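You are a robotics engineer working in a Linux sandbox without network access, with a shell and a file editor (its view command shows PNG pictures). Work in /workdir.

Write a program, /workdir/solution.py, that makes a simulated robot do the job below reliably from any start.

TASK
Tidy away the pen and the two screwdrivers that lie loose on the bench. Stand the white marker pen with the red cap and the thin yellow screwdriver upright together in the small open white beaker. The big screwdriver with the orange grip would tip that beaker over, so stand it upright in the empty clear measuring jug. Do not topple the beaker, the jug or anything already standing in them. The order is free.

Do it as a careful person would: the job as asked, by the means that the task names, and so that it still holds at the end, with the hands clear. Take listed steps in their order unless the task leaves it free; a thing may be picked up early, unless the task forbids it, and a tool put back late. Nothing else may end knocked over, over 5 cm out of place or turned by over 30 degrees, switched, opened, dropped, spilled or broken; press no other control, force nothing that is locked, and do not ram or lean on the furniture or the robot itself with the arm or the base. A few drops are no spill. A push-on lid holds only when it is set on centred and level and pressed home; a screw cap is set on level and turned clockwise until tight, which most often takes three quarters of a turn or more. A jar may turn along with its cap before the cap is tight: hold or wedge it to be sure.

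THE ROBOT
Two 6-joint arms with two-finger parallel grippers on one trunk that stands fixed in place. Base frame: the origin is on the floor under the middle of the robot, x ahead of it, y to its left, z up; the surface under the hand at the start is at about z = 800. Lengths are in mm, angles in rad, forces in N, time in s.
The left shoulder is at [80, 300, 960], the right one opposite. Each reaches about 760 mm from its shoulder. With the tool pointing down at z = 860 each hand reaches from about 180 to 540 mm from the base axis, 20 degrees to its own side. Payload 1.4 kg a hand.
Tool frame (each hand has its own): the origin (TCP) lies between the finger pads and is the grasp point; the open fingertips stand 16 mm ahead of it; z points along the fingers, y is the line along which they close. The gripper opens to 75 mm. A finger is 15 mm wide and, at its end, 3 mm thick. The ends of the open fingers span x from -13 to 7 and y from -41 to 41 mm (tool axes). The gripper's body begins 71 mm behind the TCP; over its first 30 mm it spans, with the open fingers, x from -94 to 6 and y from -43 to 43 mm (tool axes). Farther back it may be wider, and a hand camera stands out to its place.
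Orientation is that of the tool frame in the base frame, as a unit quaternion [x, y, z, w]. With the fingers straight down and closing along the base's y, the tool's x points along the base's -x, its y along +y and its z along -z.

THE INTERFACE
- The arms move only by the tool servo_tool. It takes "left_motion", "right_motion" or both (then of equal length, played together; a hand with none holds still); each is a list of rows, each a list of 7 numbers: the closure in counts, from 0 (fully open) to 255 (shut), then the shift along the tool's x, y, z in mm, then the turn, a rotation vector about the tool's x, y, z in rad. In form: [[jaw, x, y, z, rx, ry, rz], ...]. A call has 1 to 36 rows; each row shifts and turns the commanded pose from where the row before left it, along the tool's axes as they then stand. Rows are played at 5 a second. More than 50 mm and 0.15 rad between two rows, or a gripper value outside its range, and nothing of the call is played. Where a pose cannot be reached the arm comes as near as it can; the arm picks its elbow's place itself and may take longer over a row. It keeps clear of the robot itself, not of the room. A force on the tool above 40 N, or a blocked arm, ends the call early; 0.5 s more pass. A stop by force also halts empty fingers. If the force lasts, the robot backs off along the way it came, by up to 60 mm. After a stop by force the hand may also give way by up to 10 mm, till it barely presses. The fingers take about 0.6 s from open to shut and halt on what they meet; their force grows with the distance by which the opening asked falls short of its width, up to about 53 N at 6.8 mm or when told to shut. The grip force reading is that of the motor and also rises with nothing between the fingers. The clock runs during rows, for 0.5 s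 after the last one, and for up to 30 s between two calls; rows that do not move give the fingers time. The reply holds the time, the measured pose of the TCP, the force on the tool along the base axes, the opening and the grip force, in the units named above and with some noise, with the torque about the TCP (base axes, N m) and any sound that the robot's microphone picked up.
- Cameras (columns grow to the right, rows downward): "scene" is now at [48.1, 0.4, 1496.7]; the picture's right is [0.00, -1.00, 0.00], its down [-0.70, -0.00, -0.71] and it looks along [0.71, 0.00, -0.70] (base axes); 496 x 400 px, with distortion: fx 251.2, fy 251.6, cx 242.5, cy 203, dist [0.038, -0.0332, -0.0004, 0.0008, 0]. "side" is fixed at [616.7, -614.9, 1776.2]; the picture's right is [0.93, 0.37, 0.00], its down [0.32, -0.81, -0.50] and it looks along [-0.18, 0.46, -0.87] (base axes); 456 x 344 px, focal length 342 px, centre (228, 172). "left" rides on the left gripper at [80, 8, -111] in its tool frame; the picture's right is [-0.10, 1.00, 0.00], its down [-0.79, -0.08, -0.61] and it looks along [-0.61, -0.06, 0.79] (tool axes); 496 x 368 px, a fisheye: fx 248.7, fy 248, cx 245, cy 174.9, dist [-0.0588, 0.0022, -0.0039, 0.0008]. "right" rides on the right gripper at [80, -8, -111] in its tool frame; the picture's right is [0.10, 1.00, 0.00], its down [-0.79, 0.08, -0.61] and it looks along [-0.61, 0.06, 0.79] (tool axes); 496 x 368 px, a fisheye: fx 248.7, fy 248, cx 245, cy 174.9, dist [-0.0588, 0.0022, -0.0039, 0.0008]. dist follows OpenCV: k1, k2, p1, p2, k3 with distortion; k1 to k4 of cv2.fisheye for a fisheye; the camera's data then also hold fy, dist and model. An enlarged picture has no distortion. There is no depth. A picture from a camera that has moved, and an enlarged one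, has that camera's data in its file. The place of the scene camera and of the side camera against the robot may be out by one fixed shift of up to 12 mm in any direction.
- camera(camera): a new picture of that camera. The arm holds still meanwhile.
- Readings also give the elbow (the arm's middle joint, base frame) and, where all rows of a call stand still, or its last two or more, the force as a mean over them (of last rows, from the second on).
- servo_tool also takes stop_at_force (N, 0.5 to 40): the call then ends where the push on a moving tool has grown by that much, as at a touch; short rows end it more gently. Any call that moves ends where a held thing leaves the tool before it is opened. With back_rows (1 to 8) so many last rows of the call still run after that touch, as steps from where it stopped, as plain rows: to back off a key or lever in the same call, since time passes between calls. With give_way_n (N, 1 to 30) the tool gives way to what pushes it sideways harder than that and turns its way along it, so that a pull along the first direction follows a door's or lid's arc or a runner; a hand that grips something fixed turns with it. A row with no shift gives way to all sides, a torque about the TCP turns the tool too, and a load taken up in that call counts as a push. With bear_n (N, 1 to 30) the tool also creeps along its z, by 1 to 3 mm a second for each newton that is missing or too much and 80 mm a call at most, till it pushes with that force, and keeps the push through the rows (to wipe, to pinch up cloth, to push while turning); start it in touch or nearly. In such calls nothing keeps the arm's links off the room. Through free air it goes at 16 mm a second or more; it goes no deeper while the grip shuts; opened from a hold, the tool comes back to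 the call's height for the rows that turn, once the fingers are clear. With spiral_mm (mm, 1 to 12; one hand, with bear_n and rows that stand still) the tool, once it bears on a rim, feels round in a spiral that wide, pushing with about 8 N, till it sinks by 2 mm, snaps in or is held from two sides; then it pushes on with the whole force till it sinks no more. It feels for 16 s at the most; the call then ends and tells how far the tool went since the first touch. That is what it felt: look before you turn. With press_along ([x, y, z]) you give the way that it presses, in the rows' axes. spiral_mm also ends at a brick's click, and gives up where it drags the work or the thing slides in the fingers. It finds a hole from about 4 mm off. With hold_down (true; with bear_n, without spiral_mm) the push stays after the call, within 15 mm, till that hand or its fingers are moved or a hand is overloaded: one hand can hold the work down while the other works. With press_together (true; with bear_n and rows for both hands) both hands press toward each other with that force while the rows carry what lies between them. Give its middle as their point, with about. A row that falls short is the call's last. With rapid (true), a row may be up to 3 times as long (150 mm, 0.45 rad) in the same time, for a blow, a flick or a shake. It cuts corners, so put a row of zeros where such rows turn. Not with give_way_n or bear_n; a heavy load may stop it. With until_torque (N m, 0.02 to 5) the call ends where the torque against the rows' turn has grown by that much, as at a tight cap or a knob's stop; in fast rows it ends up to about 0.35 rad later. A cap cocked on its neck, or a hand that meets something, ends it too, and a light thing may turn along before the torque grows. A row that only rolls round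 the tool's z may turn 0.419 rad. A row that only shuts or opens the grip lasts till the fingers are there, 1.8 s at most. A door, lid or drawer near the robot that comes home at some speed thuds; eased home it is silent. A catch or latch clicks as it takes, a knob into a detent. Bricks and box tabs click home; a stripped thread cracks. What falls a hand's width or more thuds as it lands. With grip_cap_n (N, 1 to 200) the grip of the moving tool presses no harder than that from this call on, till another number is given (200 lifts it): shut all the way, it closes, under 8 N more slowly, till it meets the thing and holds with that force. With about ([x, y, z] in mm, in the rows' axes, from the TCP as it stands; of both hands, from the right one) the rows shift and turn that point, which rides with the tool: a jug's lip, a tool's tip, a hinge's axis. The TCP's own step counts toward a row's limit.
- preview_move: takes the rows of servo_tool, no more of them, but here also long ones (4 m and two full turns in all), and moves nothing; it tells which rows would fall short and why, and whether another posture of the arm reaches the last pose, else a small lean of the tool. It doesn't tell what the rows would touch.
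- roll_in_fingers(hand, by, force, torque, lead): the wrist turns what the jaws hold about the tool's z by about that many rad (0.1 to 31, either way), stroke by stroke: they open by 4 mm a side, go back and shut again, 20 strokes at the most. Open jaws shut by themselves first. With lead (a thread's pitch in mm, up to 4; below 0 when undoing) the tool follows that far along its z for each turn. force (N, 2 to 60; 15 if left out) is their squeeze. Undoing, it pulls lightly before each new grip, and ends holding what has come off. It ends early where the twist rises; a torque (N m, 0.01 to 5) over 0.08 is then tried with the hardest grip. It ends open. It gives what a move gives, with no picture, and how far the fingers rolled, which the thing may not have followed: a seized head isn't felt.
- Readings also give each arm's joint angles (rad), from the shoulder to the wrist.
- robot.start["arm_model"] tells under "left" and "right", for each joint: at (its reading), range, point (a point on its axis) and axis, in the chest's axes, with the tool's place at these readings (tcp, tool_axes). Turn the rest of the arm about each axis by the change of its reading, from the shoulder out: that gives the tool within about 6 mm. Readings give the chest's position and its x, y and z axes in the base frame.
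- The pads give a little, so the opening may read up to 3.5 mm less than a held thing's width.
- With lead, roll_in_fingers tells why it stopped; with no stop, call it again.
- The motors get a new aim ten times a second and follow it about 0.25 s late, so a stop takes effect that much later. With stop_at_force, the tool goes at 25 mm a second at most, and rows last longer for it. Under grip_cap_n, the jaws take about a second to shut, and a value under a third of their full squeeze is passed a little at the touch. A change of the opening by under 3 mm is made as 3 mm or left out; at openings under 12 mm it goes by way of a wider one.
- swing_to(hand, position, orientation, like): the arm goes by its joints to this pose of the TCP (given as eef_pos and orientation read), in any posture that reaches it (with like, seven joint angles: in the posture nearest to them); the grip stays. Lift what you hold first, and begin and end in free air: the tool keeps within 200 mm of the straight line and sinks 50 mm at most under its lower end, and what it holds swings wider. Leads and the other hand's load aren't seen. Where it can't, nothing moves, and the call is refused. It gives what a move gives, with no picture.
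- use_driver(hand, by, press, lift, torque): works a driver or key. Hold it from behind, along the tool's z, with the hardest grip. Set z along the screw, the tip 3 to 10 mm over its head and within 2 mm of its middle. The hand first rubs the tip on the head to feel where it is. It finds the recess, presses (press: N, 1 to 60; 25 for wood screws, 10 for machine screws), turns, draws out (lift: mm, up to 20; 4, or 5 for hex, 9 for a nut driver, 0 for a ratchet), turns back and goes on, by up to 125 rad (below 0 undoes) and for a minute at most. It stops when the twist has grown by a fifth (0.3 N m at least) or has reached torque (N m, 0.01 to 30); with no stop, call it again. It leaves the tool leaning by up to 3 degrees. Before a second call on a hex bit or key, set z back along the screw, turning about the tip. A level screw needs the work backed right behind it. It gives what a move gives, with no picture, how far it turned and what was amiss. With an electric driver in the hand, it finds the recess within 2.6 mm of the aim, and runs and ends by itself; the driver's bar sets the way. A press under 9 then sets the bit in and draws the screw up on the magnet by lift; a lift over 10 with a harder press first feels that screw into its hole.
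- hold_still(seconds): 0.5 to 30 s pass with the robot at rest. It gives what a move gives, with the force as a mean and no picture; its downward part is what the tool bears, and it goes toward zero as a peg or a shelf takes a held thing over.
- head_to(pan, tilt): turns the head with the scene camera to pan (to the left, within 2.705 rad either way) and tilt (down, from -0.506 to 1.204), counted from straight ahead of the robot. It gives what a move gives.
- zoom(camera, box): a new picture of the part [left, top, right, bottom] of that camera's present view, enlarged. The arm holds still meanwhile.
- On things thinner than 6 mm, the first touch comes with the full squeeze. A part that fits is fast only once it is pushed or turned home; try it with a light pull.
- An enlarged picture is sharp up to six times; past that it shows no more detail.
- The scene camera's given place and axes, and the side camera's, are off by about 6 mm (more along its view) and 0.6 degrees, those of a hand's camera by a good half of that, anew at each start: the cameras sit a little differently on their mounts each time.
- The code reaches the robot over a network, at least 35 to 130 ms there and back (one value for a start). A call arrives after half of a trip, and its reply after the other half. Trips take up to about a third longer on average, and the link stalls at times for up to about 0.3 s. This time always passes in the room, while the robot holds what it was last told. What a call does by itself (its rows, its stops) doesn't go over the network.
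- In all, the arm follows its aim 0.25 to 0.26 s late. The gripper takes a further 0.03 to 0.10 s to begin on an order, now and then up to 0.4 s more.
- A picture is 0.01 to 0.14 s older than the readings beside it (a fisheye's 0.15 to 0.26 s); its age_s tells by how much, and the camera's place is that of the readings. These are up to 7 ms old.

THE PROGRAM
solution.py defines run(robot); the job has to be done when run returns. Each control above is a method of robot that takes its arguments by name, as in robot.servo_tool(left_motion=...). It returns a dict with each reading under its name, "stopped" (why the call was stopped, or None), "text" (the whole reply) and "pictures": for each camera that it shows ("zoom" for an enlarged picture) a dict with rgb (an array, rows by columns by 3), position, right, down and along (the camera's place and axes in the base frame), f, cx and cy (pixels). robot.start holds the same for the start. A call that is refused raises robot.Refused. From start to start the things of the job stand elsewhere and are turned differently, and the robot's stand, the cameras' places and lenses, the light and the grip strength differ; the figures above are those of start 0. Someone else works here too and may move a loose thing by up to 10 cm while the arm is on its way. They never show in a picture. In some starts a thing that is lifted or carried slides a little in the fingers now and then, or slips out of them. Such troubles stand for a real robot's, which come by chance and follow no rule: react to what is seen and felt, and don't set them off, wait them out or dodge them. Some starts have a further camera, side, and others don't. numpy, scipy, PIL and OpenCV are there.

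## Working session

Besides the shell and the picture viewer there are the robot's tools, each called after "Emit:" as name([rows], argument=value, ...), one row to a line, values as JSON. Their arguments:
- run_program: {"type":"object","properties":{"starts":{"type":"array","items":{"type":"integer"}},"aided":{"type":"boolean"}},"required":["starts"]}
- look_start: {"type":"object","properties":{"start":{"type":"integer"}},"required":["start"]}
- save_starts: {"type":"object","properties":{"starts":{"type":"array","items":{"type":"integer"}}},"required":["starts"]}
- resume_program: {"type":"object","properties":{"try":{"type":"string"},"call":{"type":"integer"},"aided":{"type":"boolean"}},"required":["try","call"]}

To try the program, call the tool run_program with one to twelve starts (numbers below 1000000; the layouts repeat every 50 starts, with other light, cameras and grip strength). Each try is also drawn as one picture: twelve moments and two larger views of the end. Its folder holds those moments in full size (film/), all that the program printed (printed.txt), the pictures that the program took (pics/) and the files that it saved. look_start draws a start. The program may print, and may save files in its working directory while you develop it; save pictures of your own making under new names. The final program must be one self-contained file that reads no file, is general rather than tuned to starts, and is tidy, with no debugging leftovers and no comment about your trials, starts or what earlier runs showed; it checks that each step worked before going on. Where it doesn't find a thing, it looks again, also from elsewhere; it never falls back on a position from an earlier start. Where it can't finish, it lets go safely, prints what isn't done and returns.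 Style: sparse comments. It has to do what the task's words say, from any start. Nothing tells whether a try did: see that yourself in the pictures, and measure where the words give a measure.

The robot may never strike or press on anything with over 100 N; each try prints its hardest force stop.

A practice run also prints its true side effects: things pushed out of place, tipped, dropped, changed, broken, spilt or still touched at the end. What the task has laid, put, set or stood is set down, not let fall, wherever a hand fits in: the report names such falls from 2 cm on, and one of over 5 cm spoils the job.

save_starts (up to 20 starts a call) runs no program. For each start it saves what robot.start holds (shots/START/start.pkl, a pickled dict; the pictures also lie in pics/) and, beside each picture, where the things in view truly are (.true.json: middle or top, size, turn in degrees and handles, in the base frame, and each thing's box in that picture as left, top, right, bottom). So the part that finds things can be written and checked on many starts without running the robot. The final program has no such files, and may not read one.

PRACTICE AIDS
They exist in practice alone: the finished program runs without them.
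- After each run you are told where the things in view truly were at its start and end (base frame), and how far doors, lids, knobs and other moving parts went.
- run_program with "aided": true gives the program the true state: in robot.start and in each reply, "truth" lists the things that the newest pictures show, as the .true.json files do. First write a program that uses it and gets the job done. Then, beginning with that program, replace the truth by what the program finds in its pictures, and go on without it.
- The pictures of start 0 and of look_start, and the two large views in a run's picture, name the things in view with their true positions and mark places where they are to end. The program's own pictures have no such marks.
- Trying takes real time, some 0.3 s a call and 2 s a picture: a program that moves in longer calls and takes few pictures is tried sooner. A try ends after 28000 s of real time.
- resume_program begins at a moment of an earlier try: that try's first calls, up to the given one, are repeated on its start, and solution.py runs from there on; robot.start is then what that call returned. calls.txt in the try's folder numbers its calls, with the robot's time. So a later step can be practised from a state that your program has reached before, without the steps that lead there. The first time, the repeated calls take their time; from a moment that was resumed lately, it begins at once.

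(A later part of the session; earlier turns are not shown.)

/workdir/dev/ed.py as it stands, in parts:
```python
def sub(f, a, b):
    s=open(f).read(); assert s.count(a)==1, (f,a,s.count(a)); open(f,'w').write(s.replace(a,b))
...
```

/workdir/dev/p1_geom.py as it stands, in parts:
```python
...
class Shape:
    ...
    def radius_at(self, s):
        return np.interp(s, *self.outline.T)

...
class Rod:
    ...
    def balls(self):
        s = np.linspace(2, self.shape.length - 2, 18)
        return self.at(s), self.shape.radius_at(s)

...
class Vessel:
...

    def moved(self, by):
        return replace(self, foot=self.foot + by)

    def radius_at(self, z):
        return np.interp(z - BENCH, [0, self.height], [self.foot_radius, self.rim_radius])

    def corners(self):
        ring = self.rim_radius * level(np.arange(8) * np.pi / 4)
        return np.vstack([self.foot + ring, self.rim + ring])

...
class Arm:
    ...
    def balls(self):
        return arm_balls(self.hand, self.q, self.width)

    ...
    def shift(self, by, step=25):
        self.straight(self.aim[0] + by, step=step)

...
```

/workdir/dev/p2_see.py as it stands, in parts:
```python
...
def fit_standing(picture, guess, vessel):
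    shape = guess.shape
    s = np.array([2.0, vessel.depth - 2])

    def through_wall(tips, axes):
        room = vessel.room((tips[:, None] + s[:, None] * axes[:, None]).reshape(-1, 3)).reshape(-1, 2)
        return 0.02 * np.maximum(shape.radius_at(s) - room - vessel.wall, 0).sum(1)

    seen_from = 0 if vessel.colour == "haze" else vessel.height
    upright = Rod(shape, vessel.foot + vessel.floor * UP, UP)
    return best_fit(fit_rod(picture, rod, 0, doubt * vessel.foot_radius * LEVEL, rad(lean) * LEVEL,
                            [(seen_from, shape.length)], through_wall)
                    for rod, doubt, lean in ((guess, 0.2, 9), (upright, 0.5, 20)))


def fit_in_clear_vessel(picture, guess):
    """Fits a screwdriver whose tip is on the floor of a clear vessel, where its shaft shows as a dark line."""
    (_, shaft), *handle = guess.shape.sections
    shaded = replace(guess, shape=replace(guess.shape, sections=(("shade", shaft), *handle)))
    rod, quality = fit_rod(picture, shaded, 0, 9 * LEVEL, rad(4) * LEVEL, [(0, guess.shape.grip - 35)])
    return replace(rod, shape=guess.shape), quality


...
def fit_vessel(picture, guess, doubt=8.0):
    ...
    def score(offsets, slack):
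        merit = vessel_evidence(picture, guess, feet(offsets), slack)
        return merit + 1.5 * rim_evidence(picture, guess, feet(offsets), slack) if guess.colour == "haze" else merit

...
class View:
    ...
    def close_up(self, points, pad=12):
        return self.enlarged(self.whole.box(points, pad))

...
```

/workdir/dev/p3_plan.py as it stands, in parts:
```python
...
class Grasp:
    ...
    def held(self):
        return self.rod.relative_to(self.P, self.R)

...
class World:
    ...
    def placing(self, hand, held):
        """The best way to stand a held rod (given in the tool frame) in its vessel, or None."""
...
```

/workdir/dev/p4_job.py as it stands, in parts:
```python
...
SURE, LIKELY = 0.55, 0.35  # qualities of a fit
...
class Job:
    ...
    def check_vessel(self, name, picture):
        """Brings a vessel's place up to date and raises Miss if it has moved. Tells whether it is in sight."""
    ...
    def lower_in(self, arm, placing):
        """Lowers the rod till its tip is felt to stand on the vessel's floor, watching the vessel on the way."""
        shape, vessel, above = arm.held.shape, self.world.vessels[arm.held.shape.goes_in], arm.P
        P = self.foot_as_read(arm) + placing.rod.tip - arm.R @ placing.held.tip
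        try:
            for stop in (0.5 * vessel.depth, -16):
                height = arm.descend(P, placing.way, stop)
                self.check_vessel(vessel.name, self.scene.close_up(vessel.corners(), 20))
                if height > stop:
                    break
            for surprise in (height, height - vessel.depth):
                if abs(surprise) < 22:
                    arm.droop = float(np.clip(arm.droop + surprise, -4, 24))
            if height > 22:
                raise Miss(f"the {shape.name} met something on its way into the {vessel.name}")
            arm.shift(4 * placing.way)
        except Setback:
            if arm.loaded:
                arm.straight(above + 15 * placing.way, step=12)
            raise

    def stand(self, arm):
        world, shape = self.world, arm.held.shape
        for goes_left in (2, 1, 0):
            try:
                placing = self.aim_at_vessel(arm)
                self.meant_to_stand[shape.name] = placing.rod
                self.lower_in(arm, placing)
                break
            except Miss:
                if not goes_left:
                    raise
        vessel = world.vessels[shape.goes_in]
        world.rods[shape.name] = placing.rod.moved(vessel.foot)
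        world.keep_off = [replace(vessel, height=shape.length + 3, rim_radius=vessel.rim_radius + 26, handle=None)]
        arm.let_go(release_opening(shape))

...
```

```bash
cd /workdir/dev; cat p3_plan.py; cat p5_dev.py; cat build.sh rep.sh
```

```text
# ---------------------------------------------------------------- planning

HOVER = 18  # of a rod's tip over the rim
APPROACH = 50  # of the hand over a lying rod


@dataclass
class Grasp:
    hand: str
    rod: Rod
    P: np.ndarray  # with the fingertips on the bench
    R: np.ndarray
    slant: float
    cost: float
    later_cost: float = 0.0  # of standing the rod up from this grasp
    lay_at: tuple = None  # tool pose for laying the rod down again, where it can't be stood up from this grasp

    @property
    def held(self):
        return self.rod.relative_to(self.P, self.R)

    @property
    def total(self):
        return self.cost + self.later_cost

    def following(self, rod):
        """The same grasp on the rod where it has now been seen."""
        spin = turn_between(self.rod.axis, rod.axis)
        return replace(self, rod=rod, P=rod.tip + spin @ (self.P - self.rod.tip), R=spin @ self.R)


@dataclass
class Placing:
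    held: Rod  # in the tool frame
    rod: Rod  # as it stands when it is let go, counted from the vessel's foot
    way: np.ndarray  # the line along which it comes down, per mm of height
    R: np.ndarray
    cost: float

    def pose(self, foot, height):
        """Tool pose with the rod's tip so high over the floor of a vessel at 'foot'."""
        R = turn_between(self.R @ self.held.axis, self.rod.axis) @ self.R
        return foot + self.rod.tip + height * self.way - R @ self.held.tip, R


def shortfall(value, wanted):
    return max(0.0, 1 - value / wanted) ** 2


def grasp_opening(shape):
    return 2 * shape.radius + 30


def release_opening(shape):
    return min(3.7 * shape.radius + 12, FULL_OPENING)


def grasp_pose(rod, s, slant, roll):
    """Tool pose for taking a lying rod at s from its tip, with the fingertips on the bench."""
    to_tip = -unit(rod.axis * (1, 1, 0))
    R = tool_axes(to_tip, turn(roll * to_tip) @ -UP, slant)
    tips = np.array([(x, y * (rod.shape.radius + 2), 16) for x in (-6, 6) for y in (-1, 1)])
    height = BENCH - (tips @ R[2]).min()
    centre = rod.at(s)
    return centre + R[:, 2] * (height - centre[2]) / R[2, 2], R


def hidden_share(eye, points, centres, radii):
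    """The share of these points that the balls hide from an eye."""
    rays = unit(points - eye)
    along = (centres - eye) @ rays.T
    off = np.sqrt(np.maximum(((centres - eye) ** 2).sum(1)[:, None] - along ** 2, 0))
    before = (along > 0) & (along < np.linalg.norm(points - eye, axis=1))
    return np.mean((before & (off < radii[:, None] + 6)).any(0))


class World:
    """What is known to be where, and the plans that follow from it."""

    def __init__(self, arms):
        self.arms = arms
        self.rods = {}
        self.vessels = {}
        self.keep_off = []  # room for a rod that was just let go and may lean any way
        self.bench = None
        self.eye = None

    def shift(self, by):
        self.rods = {name: rod.moved(by) for name, rod in self.rods.items()}
        self.vessels = {name: vessel.moved(by) for name, vessel in self.vessels.items()}
        self.bench.origin = self.bench.origin + by

    def standing_in(self, vessel):
        return [rod for rod in self.rods.values() if vessel.holds(rod)]

    def gap(self, hand, centres, radii, skip=()):
        """Least distance of these balls from the known things and from the other arm."""
        things = [t for name, t in {**self.rods, **self.vessels}.items() if name not in skip] + self.keep_off
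        other, other_radii = self.arms[OTHER[hand]].balls()
        wide = other_radii > 8
        apart = np.linalg.norm(centres[:, None] - other[wide], axis=2) - other_radii[wide] - 15
        return (np.min([apart.min(1)] + [t.distance(centres) for t in things], axis=0) - radii).min()

    def over_clutter(self, centres, radii):
        """How far these balls may reach into the unknown things that stand on the bench."""
        if self.bench is None:
            return 0.0
        near = self.bench.look_up(self.bench.to_clutter, centres) < radii + 8
        return np.max(BENCH + 55 - (centres[:, 2] - radii)[near], initial=0.0)

    def stance_cost(self, hand, P, R, opening, skip, least_margin=0.07):
        """Cost of having the hand at a lying rod, and of the way down to it; inf where it can't be."""
        low, high = inverse(hand, P - 6 * UP, R), inverse(hand, P + APPROACH * UP, R)
        margin = min(joint_margin(low), joint_margin(high))
        if margin < least_margin:
            return np.inf
        centres, radii = arm_balls(hand, low, opening)
        gap = min(self.gap(hand, centres + lift * UP, radii, skip) for lift in (6, 30, APPROACH))
        body = np.linalg.norm(centres - P, axis=1) > 70
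        floor = (centres[body, 2] + 6 - radii[body]).min() - BENCH
        if gap < 2 or floor < 6:
            return np.inf
        return (2 * shortfall(margin, 0.25) + 5 * shortfall(gap, 20) + 2 * shortfall(floor, 22)
                + self.over_clutter(centres[body] + 6 * UP, radii[body]) / 15
                + self.over_clutter(centres[~body] + 6 * UP, radii[~body]) / 40)

    def grasps(self, rod, s, slants, rolls=(0, 6, -6, 12, -12, 18, -18, 25, -25)):
        found = []
        for hand in SIDE:
            for slant in rad(slants):
                for roll in rolls:
                    P, R = grasp_pose(rod, s, slant, rad(roll))
                    cost = self.stance_cost(hand, P, R, grasp_opening(rod.shape), (rod.shape.name,))
                    cost += (roll / (6 + 1.2 * rod.shape.radius)) ** 2
                    if cost < np.inf:
                        found.append(Grasp(hand, rod, P, R, slant, cost))
        return sorted(found, key=lambda g: g.cost)

    def stands(self, shape):
        """Ways for a rod to stand in its vessel, leaning almost on the rim, each with its cost and its way in."""
        vessel = self.vessels[shape.goes_in]
        reach = 0.96 * (vessel.rim_radius - vessel.wall) - shape.radius_at(vessel.depth) - 3
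        company = [rod for rod in self.standing_in(vessel) if rod.shape.name != shape.name]

        def apart(points):
            return np.min([np.full(len(points), np.inf)] + [rod.distance(points) for rod in company], axis=0)

        compass = level(rad(np.arange(0, 360, 30)))
        spots = np.vstack([np.zeros(3)] + [r * compass for r in (4, 8, 11, 14)])
        mouth = vessel.rim + spots
        entry = mouth[np.argmax(np.minimum(vessel.room(mouth), apart(mouth)))]
        spots = spots[vessel.room(vessel.foot + spots) > shape.radius_at(3)]
        found = []
        for toward in compass:
            options = []
            for tip in vessel.foot + vessel.floor * UP + (spots if company else [-4 * toward]):
                rod, way = Rod(shape, tip, unit(vessel.rim + reach * toward - tip)), (entry - tip) / vessel.depth
                centres, radii = rod.balls()
                free = min((apart(centres + h * way) - radii).min() for h in (0, 20, 40, 60))
                outward = np.degrees(np.arctan2(rod.axis @ toward, rod.axis[2]))
                lean = np.degrees(np.arccos(rod.axis[2]))
                if free > -4 and lean < 24:
                    cost = 5 * shortfall(free, 8) + 0.5 * ((outward - 10) / 8) ** 2 + ((lean - outward) / 12) ** 2
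                    options.append((cost if company else 0, rod, way))
            if options:
                found.append(min(options, key=lambda option: option[0]))
        return found

    def placing(self, hand, held):
        """The best way to stand a held rod (given in the tool frame) in its vessel, or None."""
        shape = held.shape
        vessel = self.vessels[shape.goes_in]
        own = tool_axes(-held.axis, UP, 0)
        best = None
        for stand_cost, rod, way in self.stands(shape):
            hover = (vessel.depth + HOVER) * way
            for heading in rad(np.arange(-120, 121, 12)):
                R = tool_axes(-rod.axis, level(heading), 0) @ own.T
                P = rod.tip - R @ held.tip
                low, high = inverse(hand, P, R), inverse(hand, P + hover + 12 * UP, R)
                margin = min(joint_margin(low), joint_margin(high))
                if margin < 0.1:
                    continue
                cost = stand_cost + 2 * shortfall(margin, 0.4) + 0.6 * (1 - unit(rod.axis[:2]) @ level(heading)[:2])
                if best and cost > best.cost:
                    continue
                centres, radii = arm_balls(hand, low, release_opening(shape))
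                gap = min(self.gap(hand, centres + by, radii, (shape.name,)) for by in (0, hover / 2, 25 * UP))
                floor = (centres[:, 2] - radii).min() - BENCH
                if gap < 2 or floor < 8:
                    continue
                hidden = max(hidden_share(self.eye, points, centres + hover, radii)
                             for points in (rod.at(np.linspace(0, shape.grip - 25, 8)) + hover, vessel.corners()))
                cost += (5 * shortfall(gap, 18) + 2 * shortfall(floor, 35) + self.over_clutter(centres, radii) / 15
                         + 3 * hidden + 10 * hidden ** 2)
                if not best or cost < best.cost:
                    best = Placing(held, rod.moved(-vessel.foot), way, R, cost)
        return best

    def direct_grasp(self, rod):
        """The best grasp from which the rod can be stood in its vessel, or None."""
        best = None
        for way in [rod, rod.reversed()] if rod.shape.either_end else [rod]:
            tried = set()
            for grasp in self.grasps(way, way.shape.grip, (5, 12, 19, 26)):
                if (grasp.hand, grasp.slant) in tried or (best and grasp.cost > best.total):
                    continue
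                tried.add((grasp.hand, grasp.slant))
                if placing := self.placing(grasp.hand, grasp.held):
                    grasp.later_cost = placing.cost + 0.5 * way.shape.turned
                    best = grasp if not best or grasp.total < best.total else best
        return best

    def places_to_lay(self, rod, pivot):
        """Free places on the bench from which the rod can be stood up, best first, as (cost, offset, spin)."""
        shape = rod.shape
        placings = {hand: [self.placing(hand, rod.relative_to(*grasp_pose(rod, shape.grip, rad(slant), 0)))
                           for slant in (5, 19)] for hand in SIDE}
        later = {hand: min((p.cost for p in found if p), default=np.inf) for hand, found in placings.items()}
        places = []
        for shift in [np.array([x, y, 0.0]) for x in range(-160, 161, 40) for y in range(-320, 321, 40)]:
            for yaw in rad(np.arange(-180, 180, 20)):
                spin = turn(yaw * UP)
                offset = pivot + shift - spin @ pivot
                laid = rod.moved(offset, spin)
                centres, radii = laid.balls()
                bare = np.min(self.bench.look_up(self.bench.to_anything, centres) - radii)
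                for hand in SIDE if bare > 20 else ():
                    margin = joint_margin(inverse(hand, *grasp_pose(laid, shape.grip, rad(12), 0)))
                    if margin > 0.12 and (room := min(bare, self.gap(hand, centres, radii, (shape.name,)))) > 20:
                        cost = 6 * shortfall(room, 75) + 2 * shortfall(margin, 0.35) + np.linalg.norm(shift) / 250
                        places.append((later[hand], cost + 0.05 * abs(yaw), offset, spin))
        return [place[1:] for place in sorted(places, key=lambda p: p[0] + p[1]) if place[0] < np.inf]

    def turning_grasp(self, rod):
        """A grasp that lays the rod down again where it can be taken for standing it up, or None."""
        shape = rod.shape
        s = shape.grip - 0.13 * shape.length
        slants = (-20, -10, 0, 10, 20, 30)
        grasps = [replace(g, cost=g.cost + 2 * g.slant ** 2)
                  for g in self.grasps(rod, s, slants) + self.grasps(rod.reversed(), shape.length - s, slants)]
        grasps = [g for hand in SIDE for g in sorted((g for g in grasps if g.hand == hand), key=lambda g: g.cost)[:9]]
        best, checks = None, 0
        for cost, offset, spin in self.places_to_lay(rod, rod.at(s)) if grasps else ():
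            options = [replace(g, lay_at=(offset + spin @ g.P, spin @ g.R)) for g in grasps]
            for g in options:
                g.later_cost = cost + self.stance_cost(g.hand, *g.lay_at, grasp_opening(shape), (shape.name,))
            grasp = min(options, key=lambda g: g.total)
            if grasp.total < (best.total if best else np.inf):
                checks += 1
                if after := self.direct_grasp(rod.moved(offset, spin)):
                    grasp.later_cost += after.total
                    best = grasp if not best or grasp.total < best.total else best
            if checks > (5 if best else 20):
                break
        return best

    def route(self, hand, start, goal, opening, held=None):
        """Joint-space waypoints from start to goal that keep the arm and its load clear."""
        skip = (held.shape.name,) if held else ()

        def gap_at(q):
            centres, radii = arm_balls(hand, q, opening)
            if held:
                more, more_radii = held.moved(*forward(hand, q)[:2]).balls()
                centres, radii = np.vstack([centres, more]), np.r_[radii, more_radii]
            return min(self.gap(hand, centres, radii, skip), (centres[:, 2] - radii).min() - BENCH - 10,
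                       30 - self.over_clutter(centres, radii) / 2)

        ends = [(q, gap_at(q)) for q in (start, goal)]

        def lack(stops, bearable):
            """By how much the way misses the gap that is wanted, which grows from either end."""
            worst = 0.0
            for a, b in zip(stops, stops[1:]):
                for q in np.linspace(a, b, int(np.abs(b - a).max() / 0.04) + 2):
                    wanted = min(22, *(gap - 3 + 50 * np.abs(q - end).max() for end, gap in ends))
                    gap = gap_at(q)
                    worst = max(worst, wanted - gap, np.inf if gap < min(wanted - 2, 4) else 0)
                    if worst >= bearable:
                        return worst
            return worst

        def detours():
            yield []
            for by in (0.12, 0.25, 0.4, 0.6, 0.85):
                a, b = (q + by * np.array([0, -0.6, -0.4, 0.3, 0, 0]) for q in (start, goal))
                yield from ([(a + b) / 2], [a], [b], [a, b], [a, np.r_[a[0], b[1:]], b], [a, np.r_[b[0], a[1:]], b])
            rng = np.random.default_rng(0)
            for spread in np.linspace(0.1, 0.5, 120):
                yield [q + spread * (rng.normal(size=6) * 0.6 - (0, 0.5, 0.3, 0, 0, 0)) for q in (start, goal)]

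        best, least = None, np.inf
        for via in detours():
            stops = [start, *(np.clip(q, JOINT_MIN + 0.08, JOINT_MAX - 0.08) for q in via), goal]
            if (worst := lack(stops, least)) < least:
                best, least = stops[1:], worst
                if least < 3:
                    break
        if best is None:
            raise Setback(f"no clear way for the {hand} arm")
        return best


# ======== dev only
import pickle, sys, time, traceback
_out = open('out.txt', 'w', buffering=1)
_LOG = []; _T = {}; _S = dict(t=0.0, robot=None, job=None, calls=0)
_N = {'marker pen': 'marker pen', 'thin screwdriver': 'precision driver', 'big screwdriver': 'cross screwdriver', 'beaker': 'concentrate beaker', 'jug': 'measuring jug'}
np.set_printoptions(precision=1, suppress=True, linewidth=200)
_print = print
def log(*a): _print(f"[{_S['t']:6.1f} #{_S['calls']}]", *a, file=_out)
def print(*a): log('PRINT', *a); _print(*a)
class _Robot:
    def __init__(s, r): s.r = r; s.start = r.start; s.Refused = r.Refused
    def __getattr__(s, n):
        f = getattr(s.r, n)
        def g(**k):
            rep = f(**k); _S['calls'] += 1; _S['t'] = rep.get('time', _S['t'])
            for t in rep.get('truth') or []: _T[t['name']] = t
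            if rep.get('stopped'): log('STOP', rep['stopped'])
            return rep
        return g
def _small(p):
    d = dict(p.data); d['rgb'] = cv2.imencode('.jpg', d['rgb'], [cv2.IMWRITE_JPEG_QUALITY, 97, cv2.IMWRITE_JPEG_SAMPLING_FACTOR, cv2.IMWRITE_JPEG_SAMPLING_FACTOR_444])[1]; d['position'] = p.eye; return d
def _who():
    names = [f.name for f in traceback.extract_stack()]
    return None if any(n.startswith('search_') for n in names) else [n for n in names if n in vars(Job) or n in ('fit_standing',)][-1]
_fr, _fv = fit_rod, fit_vessel
def _pack(r): return (r.shape.name, r.shape.turned, r.tip, r.axis)
def fit_rod(picture, guess, pivot, *a, **k):
    r, q = _fr(picture, guess, pivot, *a, **k); w = _who()
    if w:
        t = _T.get(_N[r.shape.name]); c = r.at(r.shape.length / 2)
        log('   ', w, r.shape.name, f'q {q:.2f}', 'd', r.at(pivot) - guess.at(pivot), 'dtip', r.tip - guess.tip, f'ang {np.degrees(np.arccos(min(1, r.axis @ guess.axis))):.1f}', 'c', c, f"err {c - t['centre']}" if t else '', f'#{len(_LOG)}')
        _LOG.append(dict(tag=w, pic=_small(picture), guess=_pack(guess), fit=_pack(r), q=q, pivot=pivot, truth=dict(_T), t=_S['t'], arms={h: (a.P, a.R, a.width) for h, a in _S['job'].arms.items()}))
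    return r, q
def fit_vessel(picture, guess, *a, **k):
    v, q = _fv(picture, guess, *a, **k); w = _who()
    if w:
        t = _T.get(_N[v.name]); e = ''
        if t: e = 'err ' + str((v.foot - t['centre'] + (14 * level(rad(t['yaw'])) if v.name == 'jug' else 0))[:2])
        log('   ', w, v.name, f'q {q:.2f}', 'd', v.foot - guess.foot, 'at', v.foot, e, f'#{len(_LOG)}')
        _LOG.append(dict(tag=w, pic=_small(picture), vessel=(v.name, v.foot, v.handle), q=q, truth=dict(_T), t=_S['t']))
    return v, q
def _trace(cls, name, show=None):
    f = getattr(cls, name)
    def g(self, *a, **k):
        t0 = time.process_time()
        try: r = f(self, *a, **k)
        except Setback as e: log(name, 'SETBACK', e); raise
        log(name, show(self, r, *a) if show else '', f'({time.process_time() - t0:.1f}s)'); return r
    setattr(cls, name, g)
_trace(Job, 'choose_grasp', lambda s, g, rod: f'{rod.shape.name} {g.hand} turned={g.rod.shape.turned} slant {np.degrees(g.slant):.0f} cost {g.cost:.2f} later {g.later_cost:.2f} lay {g.lay_at[0] if g.lay_at else None}')
_trace(World, 'placing', None) if 0 else None
_trace(Job, 'survey', lambda s, r: f'left {[x.name for x in s.left_to_do()]} shift {s.scene_shift}')
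_trace(Job, 'pick', lambda s, _, arm, g: f'pinch {arm.held.pinch:.1f} at {arm.held.at(arm.held.pinch)} axis {np.round(arm.held.axis, 2).tolist()} w {arm.width}')
_trace(Job, 'aim_at_vessel', lambda s, p, arm: f'pinch {arm.held.pinch:.1f} droop {arm.droop:.1f} cost {p.cost:.2f} spot {p.rod.tip} axis {np.round(p.rod.axis, 2).tolist()} way {np.round(p.way, 2).tolist()} z {np.round(arm.R[:, 2], 2).tolist()} shift {s.scene_shift}')
_trace(Arm, 'descend', lambda s, h, P, *a: f'height {h:.1f} off {s.P - P} lag {s.aim[0] - s.P}')
_trace(Arm, 'set_opening', lambda s, _, o: f'{o:.0f} -> width {s.width}')
_trace(Job, 'withdraw', lambda s, _, arm: f'{arm.hand} parked {arm.parked}')
for _n in ('come_over', 'lay', 'lower_in', 'stand'): _trace(Job, _n)
_init = Job.__init__
def _i(self, robot): _init(self, robot); _S['job'] = self
Job.__init__ = _i
_bm = BenchMap.__init__
def _b(self, pictures, things):
    _bm(self, pictures, things)
    _LOG.append(dict(tag='map', pics=[_small(p) for p in pictures], t=_S['t'], things=[_pack(t) if isinstance(t, Rod) else (t.name, t.foot, t.handle) for t in things], truth=dict(_T)))
BenchMap.__init__ = _b
_run = run
def run(robot):
    try: _run(_Robot(robot))
    except Exception: log('CRASH', traceback.format_exc()); _print('CRASH')
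    finally: pickle.dump(_LOG, open('log.pkl', 'wb'))
#!/bin/bash
cd /workdir/dev
if [ "$1" = final ]; then cat p1_geom.py p2_see.py p3_plan.py p4_job.py > ../solution.py; else cat p1_geom.py p2_see.py p3_plan.py p4_job.py p5_dev.py > ../solution.py; fi
python -m py_compile ../solution.py && python -m pyflakes ../solution.py 2>/dev/null; wc -l ../solution.py
#!/bin/bash
# brief report of dev logs: rep.sh 009
for d in /workdir/runs/$1*; do echo "== $d"; grep -E "SETBACK|CRASH|Error|STOP|choose_grasp|aim_at|descend|PRINT|^  File" $d/out.txt | cut -c1-${2:-170}; done
```

```bash
cd /workdir/dev; cat ed.py; cat exp_head.py | head -80; cat t11.py | head -60; ls /workdir/runs | tail -30
```

```text
def sub(f, a, b):
    s=open(f).read(); assert s.count(a)==1, (f,a,s.count(a)); open(f,'w').write(s.replace(a,b))
def cut(f, a, b, new):
    s=open(f).read(); i=s.index(a); j=s.index(b,i+1) if b else len(s); open(f,'w').write(s[:i]+new+s[j:])

np.set_printoptions(precision=1, suppress=True)
def state(robot):
    r = robot.camera(camera='scene'); T={t['name']:t for t in r['truth']}
    b,j=T['cross screwdriver'],T['measuring jug']
    c=np.array(b['centre']); ax=unit(np.array(b['handles'][0])-c); f=np.array([*j['centre'][:2],800])-14*level(rad(j['yaw']))
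    return c-102*ax-f, ax, c[2]
def snap(robot, tag):
    t,ax,z=state(robot); print(tag,'tip',t,'rim',(t+ax*140/ax[2])[:2],'lean %.1f'%np.degrees(np.arccos(ax[2])),'z',z); return z
def trial(robot,a,tip,toward,reach):
    a.shift(20*UP,10)
    want=unit(np.r_[reach*toward[:2]-tip,140])
    for k in range(3):
        t,ax,z=state(robot); spin=turn_between(ax,want); Pt=a.P-172*ax
        P=Pt+(np.r_[tip,13]-t)+172*want
        a.straight(a.aim[0]+P-a.P, spin@a.aim[1],10); a.settle(P,1.0)
    a.descend(a.P-8*UP,UP,-8); a.shift(4*UP)
    snap(robot,f'want {tip} down'); a.let_go(73); a.rest(); z=snap(robot,'      open')
    if z<897: return False
    a.set_opening(0); return a.width>20
exec(open('/workdir/dev/base.py').read())
ims=[]
for run,i,e,h,hv in pickle.load(open('floor_cases.pkl','rb')):
    pic=unpic(e['pic']); v=fit_vessel(pic,unves(e['vessel']),6)[0]; r=unrod(h['fit']); g=Rod(BIG,v.foot+5*UP-3*unit(r.axis*(1,1,0)),r.axis)
    f,q=fit_in_clear_vessel(pic,g); t=e['truth']['cross screwdriver']; tv=true_vessel(e['truth']['measuring jug'])
    print(run,'q %.2f'%q,'tip',f.tip-v.foot,'rim',(f.at(140/f.axis[2])-v.foot)[:2],'mid err',f.at(102)-v.foot-(t['centre']-tv.foot))
    u,w=pic.project(v.foot+40*UP); im=draw(pic,[f,v],1,0.7)
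    ims.append(cv2.resize(im[max(0,int(w)-130):int(w)+110,max(0,int(u)-100):int(u)+100],None,fx=1.2,fy=1.2))
sheet(ims,5)
003_start0
004_start0
005_start13
006_start0
006_start1
006_start13
007_start13
008_start13
008_start2
009_start13
009_start2
009_start21
009_start5
010_start13
010_start2
010_start21
010_start5
011_start5
012_start0
012_start2
012_start21
012_start3
012_start5
013_start5
014_start5
015_start5
```

```bash
cd /workdir/dev; python - <<'EOF'
from ed import *
sub('p3_plan.py', "reach = 0.96 * (vessel.rim_radius - vessel.wall) - shape.radius_at(vessel.depth) - 3", "reach = vessel.rim_radius - vessel.wall - shape.radius_at(vessel.depth) - 3.5")
sub('p3_plan.py', "[-4 * toward]", "[-2.5 * toward]")
sub('p4_job.py', "np.clip(arm.droop + surprise, -4, 24)", "np.clip(arm.droop + surprise, 1, 24)")
sub('p4_job.py', """            arm.shift(4 * placing.way)
        except Setback:
""", """            arm.shift(4 * placing.way)
            if vessel.clear:
                self.centre_tip(arm, placing)
        except Setback:
""")
sub('p4_job.py', """    def stand(self, arm):
""", """    def centre_tip(self, arm, placing):
        \"\"\"Slides the tip to its place on a clear vessel's floor: from off the middle the rod would roll and slip.\"\"\"
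        name = arm.held.shape.goes_in
        for _ in range(3):
            guess = placing.rod.moved(self.world.vessels[name].foot)
            picture = self.scene.close_up(np.vstack([guess.balls()[0], self.world.vessels[name].corners()]))
            if not self.check_vessel(name, picture):
                return
            rod, quality = fit_in_clear_vessel(picture, guess)
            miss = self.world.vessels[name].foot + placing.rod.tip - rod.tip
            if quality < SURE or not 3.5 < np.linalg.norm(miss) < 25:
                return
            arm.shift(miss, 10)

    def stand(self, arm):
""")
sub('p1_geom.py', """    def moved(self, by):
        return replace(self, foot=self.foot + by)
""", """    @property
    def clear(self):
        return self.colour == "haze"

    def moved(self, by):
        return replace(self, foot=self.foot + by)
""")
sub('p2_see.py', 'seen_from = 0 if vessel.colour == "haze" else vessel.height', 'seen_from = 0 if vessel.clear else vessel.height')
sub('p2_see.py', 'if guess.colour == "haze" else merit', 'if guess.clear else merit')
sub('p5_dev.py', "for _n in ('come_over', 'lay', 'lower_in', 'stand')", "for _n in ('come_over', 'lay', 'lower_in', 'stand', 'centre_tip')")
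EOF
./build.sh
```

```text
1501 ../solution.py
```

Emit:
run_program(starts=[5,1,4,6,7,8], aided=true)

```text
start 5: the program ran to its end; ended at 424 s after 308 calls; force stops 0; side effects: none; picture: runs/016_start5/film.png
truly, at the start (base frame, mm): marker pen middle [378.0, 272.0, 809.0], turned -55.0 degrees; concentrate beaker middle [384.0, -74.0, 834.0], turned 120.0 degrees; precision driver middle [364.0, 101.0, 805.0], turned -8.0 degrees; cross screwdriver middle [402.0, -397.0, 815.0], turned -31.0 degrees; measuring jug middle [425.0, -198.0, 872.0], turned 178.0 degrees; probe lead middle [572.0, -245.0, 815.0]; meter probe middle [572.0, -388.0, 805.0], turned -90.0 degrees; multimeter dial middle [627.0, -250.0, 839.0], turned to 0.0 degrees (shut 0.0, open 120.0); meter probe middle [602.0, -388.0, 805.0], turned -90.0 degrees; multimeter middle [639.0, -250.0, 820.0], turned -90.0 degrees; probe lead middle [643.0, -349.0, 809.0]; servo motor middle [595.0, 335.0, 813.0], turned -55.0 degrees; lithium cell middle [630.0, -480.0, 812.0], turned -90.0 degrees; test motor disc middle [730.0, -385.0, 846.0], turned to -0.0 degrees (shut 0.0, open 360.0); vice screw middle [620.0, 401.0, 822.0], turned to 0.0 degrees (shut 0.0, open 1800.0); six volt test motor middle [730.0, -385.0, 820.0], turned -90.0 degrees
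truly, at the end (base frame, mm): marker pen middle [381.0, -90.0, 872.0], turned -129.0 degrees; concentrate beaker middle [388.0, -81.0, 834.0], turned 119.0 degrees; precision driver middle [399.0, -87.0, 863.0], turned 129.0 degrees; cross screwdriver middle [434.0, -224.0, 902.0], turned 98.0 degrees; measuring jug middle [425.0, -198.0, 872.0], turned 178.0 degrees; screen cloth middle [427.0, 803.0, 801.0], its own corners [[311.0, 912.0, 801.0], [317.0, 694.0, 802.0], [537.0, 699.0, 801.0], [531.0, 917.0, 801.0]], 100% lying open
truly, parts that move: multimeter dial turns from 0 (shut) to 120 (open) degrees: 0 at the start, 0 to 0 on the way, 0 at the end; test motor disc turns from 0 (shut) to 360 (open) degrees: -0 at the start, -0 to -0 on the way, -0 at the end; vice screw turns from 0 (shut) to 1800 (open) degrees: 0 at the start, 0 to 0 on the way, 0 at the end; vice jaw slides from 0 (shut) to 30 (open) mm: 0 at the start, 0 to 0 on the way, 0 at the end; left robot wheel turns from 0 (shut) to 360 (open) degrees: -0 at the start, -0 to -0 on the way, -0 at the end; robot power switch slides from 0 (shut) to 8 (open) mm: -0 at the start, -0 to -0 on the way, -0 at the end
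Setback: the left arm was held up: stopped in row 6 (left hand): the held thing left the tool; the commanded pose is now the measured one.
Done: the pen and the thin screwdriver stand in the beaker, the big screwdriver in the jug.

start 1: the program ran to its end; ended at 313 s after 258 calls; force stops 0; side effects: none; picture: runs/016_start1/film.png
truly, at the start (base frame, mm): marker pen middle [542.0, 232.0, 809.0], turned -90.0 degrees; concentrate beaker middle [566.0, 13.0, 834.0], turned -38.0 degrees; precision driver middle [448.0, 283.0, 805.0], turned -95.0 degrees; cross screwdriver middle [473.0, -434.0, 815.0], turned 8.0 degrees; measuring jug middle [492.0, -241.0, 872.0], turned 139.0 degrees; servo motor middle [695.0, 385.0, 813.0], turned -55.0 degrees; vice screw middle [720.0, 451.0, 822.0], turned to 0.0 degrees (shut 0.0, open 1800.0); meter probe middle [672.0, -338.0, 805.0], turned -90.0 degrees; vice jaw middle [720.0, 493.0, 826.0], slid to 0.0 (shut 0.0, open 30.0); probe lead middle [672.0, -195.0, 815.0]; relay middle [765.0, 385.0, 809.0], turned -80.0 degrees; board vice middle [720.0, 520.0, 820.0], turned -90.0 degrees; meter probe middle [702.0, -338.0, 805.0], turned -90.0 degrees; left robot wheel middle [803.0, 256.0, 822.0], turned to -0.0 degrees (shut 0.0, open 360.0); multimeter dial middle [727.0, -200.0, 839.0], turned to 0.0 degrees (shut 0.0, open 120.0); probe lead middle [743.0, -299.0, 809.0]
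truly, at the end (base frame, mm): marker pen middle [569.0, -5.0, 870.0], turned -52.0 degrees; concentrate beaker middle [566.0, 7.0, 834.0], turned -40.0 degrees; precision driver middle [553.0, 9.0, 864.0], turned 26.0 degrees; cross screwdriver middle [497.0, -279.0, 903.0], turned 94.0 degrees; measuring jug middle [492.0, -241.0, 872.0], turned 139.0 degrees
truly, parts that move: vice screw turns from 0 (shut) to 1800 (open) degrees: 0 at the start, 0 to 0 on the way, 0 at the end; vice jaw slides from 0 (shut) to 30 (open) mm: 0 at the start, 0 to 0 on the way, 0 at the end; left robot wheel turns from 0 (shut) to 360 (open) degrees: -0 at the start, -0 to -0 on the way, -0 at the end; multimeter dial turns from 0 (shut) to 120 (open) degrees: 0 at the start, 0 to 0 on the way, 0 at the end; robot power switch slides from 0 (shut) to 8 (open) mm: -0 at the start, -0 to -0 on the way, -0 at the end; charge button slides from 0 (shut) to 3 (open) mm: -0 at the start, -0 to -0 on the way, -0 at the end; test motor disc turns from 0 (shut) to 360 (open) degrees: -0 at the start, -0 to -0 on the way, -0 at the end
Done: the pen and the thin screwdriver stand in the beaker, the big screwdriver in the jug.

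start 4: the program ran to its end; ended at 503 s after 387 calls; force stops 0; side effects: none; picture: runs/016_start4/film.png
truly, at the start (base frame, mm): marker pen middle [477.0, 366.0, 809.0], turned 163.0 degrees; concentrate beaker middle [426.0, 60.0, 834.0], turned 101.0 degrees; precision driver middle [533.0, 183.0, 805.0], turned 78.0 degrees; cross screwdriver middle [433.0, -448.0, 815.0], turned 140.0 degrees; measuring jug middle [428.0, -101.0, 872.0], turned 45.0 degrees; meter probe middle [622.0, -338.0, 805.0], turned -90.0 degrees; probe lead middle [622.0, -195.0, 815.0]; meter probe middle [652.0, -338.0, 805.0], turned -90.0 degrees; multimeter dial middle [677.0, -200.0, 839.0], turned to 0.0 degrees (shut 0.0, open 120.0); probe lead middle [693.0, -299.0, 809.0]; multimeter middle [689.0, -200.0, 820.0], turned -90.0 degrees; lithium cell middle [680.0, -430.0, 812.0], turned -90.0 degrees; lithium cell middle [680.0, -464.0, 812.0], turned -90.0 degrees; cell tray middle [680.0, -465.0, 805.0], turned -90.0 degrees; vice jaw middle [670.0, 493.0, 826.0], slid to 0.0 (shut 0.0, open 30.0); board vice middle [670.0, 520.0, 820.0], turned -90.0 degrees
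truly, at the end (base frame, mm): marker pen middle [429.0, 44.0, 872.0], turned 90.0 degrees; concentrate beaker middle [430.0, 56.0, 834.0], turned 101.0 degrees; precision driver middle [443.0, 55.0, 863.0], turned 152.0 degrees; cross screwdriver middle [404.0, -137.0, 902.0], turned 86.0 degrees; measuring jug middle [428.0, -101.0, 872.0], turned 45.0 degrees; screen cloth middle [477.0, 853.0, 801.0], its own corners [[361.0, 962.0, 801.0], [367.0, 744.0, 802.0], [587.0, 749.0, 801.0], [581.0, 967.0, 801.0]], 100% lying open
truly, parts that move: multimeter dial turns from 0 (shut) to 120 (open) degrees: 0 at the start, 0 to 0 on the way, 0 at the end; vice jaw slides from 0 (shut) to 30 (open) mm: 0 at the start, 0 to 0 on the way, 0 at the end; test motor disc turns from 0 (shut) to 360 (open) degrees: -0 at the start, -0 to -0 on the way, -0 at the end; vice screw turns from 0 (shut) to 1800 (open) degrees: 0 at the start, 0 to 0 on the way, 0 at the end; left robot wheel turns from 0 (shut) to 360 (open) degrees: -0 at the start, -0 to -0 on the way, -0 at the end; charge button slides from 0 (shut) to 3 (open) mm: -0 at the start, -0 to -0 on the way, -0 at the end
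Setback: the marker pen is not between the fingers.
Done: the pen and the thin screwdriver stand in the beaker, the big screwdriver in the jug.

start 6: the program ran to its end; ended at 289 s after 250 calls; force stops 0; side effects: none; picture: runs/016_start6/film.png
truly, at the start (base frame, mm): marker pen middle [441.0, 187.0, 809.0], turned 33.0 degrees; concentrate beaker middle [438.0, 8.0, 834.0], turned -152.0 degrees; precision driver middle [468.0, 97.0, 805.0], turned 1.0 degrees; cross screwdriver middle [408.0, -393.0, 815.0], turned -102.0 degrees; measuring jug middle [422.0, -122.0, 872.0], turned -166.0 degrees; probe lead middle [622.0, -245.0, 815.0]; meter probe middle [622.0, -388.0, 805.0], turned -90.0 degrees; servo motor middle [645.0, 335.0, 813.0], turned -55.0 degrees; meter probe middle [652.0, -388.0, 805.0], turned -90.0 degrees; multimeter dial middle [677.0, -250.0, 839.0], turned to 0.0 degrees (shut 0.0, open 120.0); vice screw middle [670.0, 401.0, 822.0], turned to 0.0 degrees (shut 0.0, open 1800.0); multimeter middle [689.0, -250.0, 820.0], turned -90.0 degrees; probe lead middle [693.0, -349.0, 809.0]; vice jaw middle [670.0, 443.0, 826.0], slid to 0.0 (shut 0.0, open 30.0); relay middle [715.0, 335.0, 809.0], turned -80.0 degrees; board vice middle [670.0, 470.0, 820.0], turned -90.0 degrees
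truly, at the end (base frame, mm): marker pen middle [435.0, -7.0, 871.0], turned -124.0 degrees; concentrate beaker middle [442.0, 5.0, 834.0], turned -152.0 degrees; precision driver middle [454.0, 8.0, 863.0], turned 173.0 degrees; cross screwdriver middle [463.0, -111.0, 901.0], turned -166.0 degrees; measuring jug middle [422.0, -122.0, 872.0], turned -166.0 degrees; screen cloth middle [477.0, 803.0, 801.0], its own corners [[361.0, 912.0, 801.0], [367.0, 694.0, 802.0], [587.0, 699.0, 801.0], [581.0, 917.0, 801.0]], 100% lying open
truly, parts that move: multimeter dial turns from 0 (shut) to 120 (open) degrees: 0 at the start, 0 to 0 on the way, 0 at the end; vice screw turns from 0 (shut) to 1800 (open) degrees: 0 at the start, 0 to 0 on the way, 0 at the end; vice jaw slides from 0 (shut) to 30 (open) mm: 0 at the start, 0 to 0 on the way, 0 at the end; test motor disc turns from 0 (shut) to 360 (open) degrees: -0 at the start, -0 to -0 on the way, -0 at the end; left robot wheel turns from 0 (shut) to 360 (open) degrees: -0 at the start, -0 to -0 on the way, -0 at the end; robot power switch slides from 0 (shut) to 8 (open) mm: -0 at the start, -0 to -0 on the way, -0 at the end
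Done: the pen and the thin screwdriver stand in the beaker, the big screwdriver in the jug.

start 7: the program ran to its end; ended at 403 s after 316 calls; force stops 0; side effects: none; picture: runs/016_start7/film.png
truly, at the start (base frame, mm): marker pen middle [522.0, 330.0, 809.0], turned 114.0 degrees; concentrate beaker middle [428.0, -53.0, 834.0], turned -102.0 degrees; precision driver middle [439.0, 129.0, 805.0], turned 19.0 degrees; cross screwdriver middle [493.0, -415.0, 815.0], turned 12.0 degrees; measuring jug middle [534.0, -134.0, 872.0], turned 86.0 degrees; probe lead middle [622.0, -245.0, 815.0]; meter probe middle [622.0, -388.0, 805.0], turned -90.0 degrees; meter probe middle [652.0, -388.0, 805.0], turned -90.0 degrees; multimeter dial middle [677.0, -250.0, 839.0], turned to 0.0 degrees (shut 0.0, open 120.0); multimeter middle [689.0, -250.0, 820.0], turned -90.0 degrees; probe lead middle [693.0, -349.0, 809.0]; screen cloth middle [477.0, 803.0, 801.0], its own corners [[361.0, 912.0, 801.0], [367.0, 694.0, 802.0], [587.0, 699.0, 801.0], [581.0, 917.0, 801.0]], 100% lying open; board vice middle [670.0, 470.0, 820.0], turned -90.0 degrees; vice jaw middle [670.0, 443.0, 826.0], slid to 0.0 (shut 0.0, open 30.0); lithium cell middle [680.0, -480.0, 812.0], turned -90.0 degrees; vice screw middle [670.0, 401.0, 822.0], turned to 0.0 degrees (shut 0.0, open 1800.0)
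truly, at the end (base frame, mm): marker pen middle [423.0, -70.0, 872.0], turned -117.0 degrees; concentrate beaker middle [431.0, -60.0, 834.0], turned -101.0 degrees; precision driver middle [442.0, -66.0, 863.0], turned 137.0 degrees; cross screwdriver middle [538.0, -148.0, 894.0], turned 147.0 degrees; measuring jug middle [534.0, -134.0, 872.0], turned 86.0 degrees; screen cloth middle [477.0, 803.0, 801.0], its own corners [[361.0, 912.0, 801.0], [367.0, 694.0, 802.0], [587.0, 699.0, 801.0], [581.0, 917.0, 801.0]], 100% lying open
truly, parts that move: multimeter dial turns from 0 (shut) to 120 (open) degrees: 0 at the start, 0 to 0 on the way, 0 at the end; vice jaw slides from 0 (shut) to 30 (open) mm: 0 at the start, 0 to 0 on the way, 0 at the end; vice screw turns from 0 (shut) to 1800 (open) degrees: 0 at the start, 0 to 0 on the way, 0 at the end; test motor disc turns from 0 (shut) to 360 (open) degrees: -0 at the start, -0 to -0 on the way, -0 at the end; left robot wheel turns from 0 (shut) to 360 (open) degrees: -0 at the start, -0 to -0 on the way, -0 at the end; robot power switch slides from 0 (shut) to 8 (open) mm: -0 at the start, -0 to -0 on the way, -0 at the end
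Setback: the right arm was held up: stopped in row 6 (right hand): the held thing left the tool; the commanded pose is now the measured one.
Done: the pen and the thin screwdriver stand in the beaker, the big screwdriver in the jug.

start 8: the program ran to its end; ended at 338 s after 290 calls; force stops 0; side effects: none; picture: runs/016_start8/film.png
truly, at the start (base frame, mm): marker pen middle [646.0, 206.0, 809.0], turned 99.0 degrees; concentrate beaker middle [503.0, 60.0, 834.0], turned 71.0 degrees; precision driver middle [477.0, 215.0, 805.0], turned 174.0 degrees; cross screwdriver middle [565.0, -334.0, 815.0], turned -51.0 degrees; measuring jug middle [530.0, -122.0, 872.0], turned 8.0 degrees; meter probe middle [672.0, -338.0, 805.0], turned -90.0 degrees; probe lead middle [672.0, -195.0, 815.0]; meter probe middle [702.0, -338.0, 805.0], turned -90.0 degrees; servo motor middle [695.0, 385.0, 813.0], turned -55.0 degrees; multimeter dial middle [727.0, -200.0, 839.0], turned to 0.0 degrees (shut 0.0, open 120.0); probe lead middle [743.0, -299.0, 809.0]; multimeter middle [739.0, -200.0, 820.0], turned -90.0 degrees; vice screw middle [720.0, 451.0, 822.0], turned to 0.0 degrees (shut 0.0, open 1800.0); lithium cell middle [730.0, -430.0, 812.0], turned -90.0 degrees; lithium cell middle [730.0, -464.0, 812.0], turned -90.0 degrees; cell tray middle [730.0, -465.0, 805.0], turned -90.0 degrees
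truly, at the end (base frame, mm): marker pen middle [508.0, 43.0, 872.0], turned -82.0 degrees; concentrate beaker middle [510.0, 56.0, 834.0], turned 69.0 degrees; precision driver middle [503.0, 65.0, 863.0], turned -32.0 degrees; cross screwdriver middle [525.0, -153.0, 903.0], turned 128.0 degrees; measuring jug middle [532.0, -124.0, 872.0], turned 12.0 degrees
truly, parts that move: multimeter dial turns from 0 (shut) to 120 (open) degrees: 0 at the start, 0 to 0 on the way, 0 at the end; vice screw turns from 0 (shut) to 1800 (open) degrees: 0 at the start, 0 to 0 on the way, 0 at the end; left robot wheel turns from 0 (shut) to 360 (open) degrees: -0 at the start, -0 to -0 on the way, -0 at the end; vice jaw slides from 0 (shut) to 30 (open) mm: 0 at the start, 0 to 0 on the way, 0 at the end; robot power switch slides from 0 (shut) to 8 (open) mm: -0 at the start, -0 to -0 on the way, -0 at the end; test motor disc turns from 0 (shut) to 360 (open) degrees: -0 at the start, -0 to -0 on the way, -0 at the end
Done: the pen and the thin screwdriver stand in the beaker, the big screwdriver in the jug.
```

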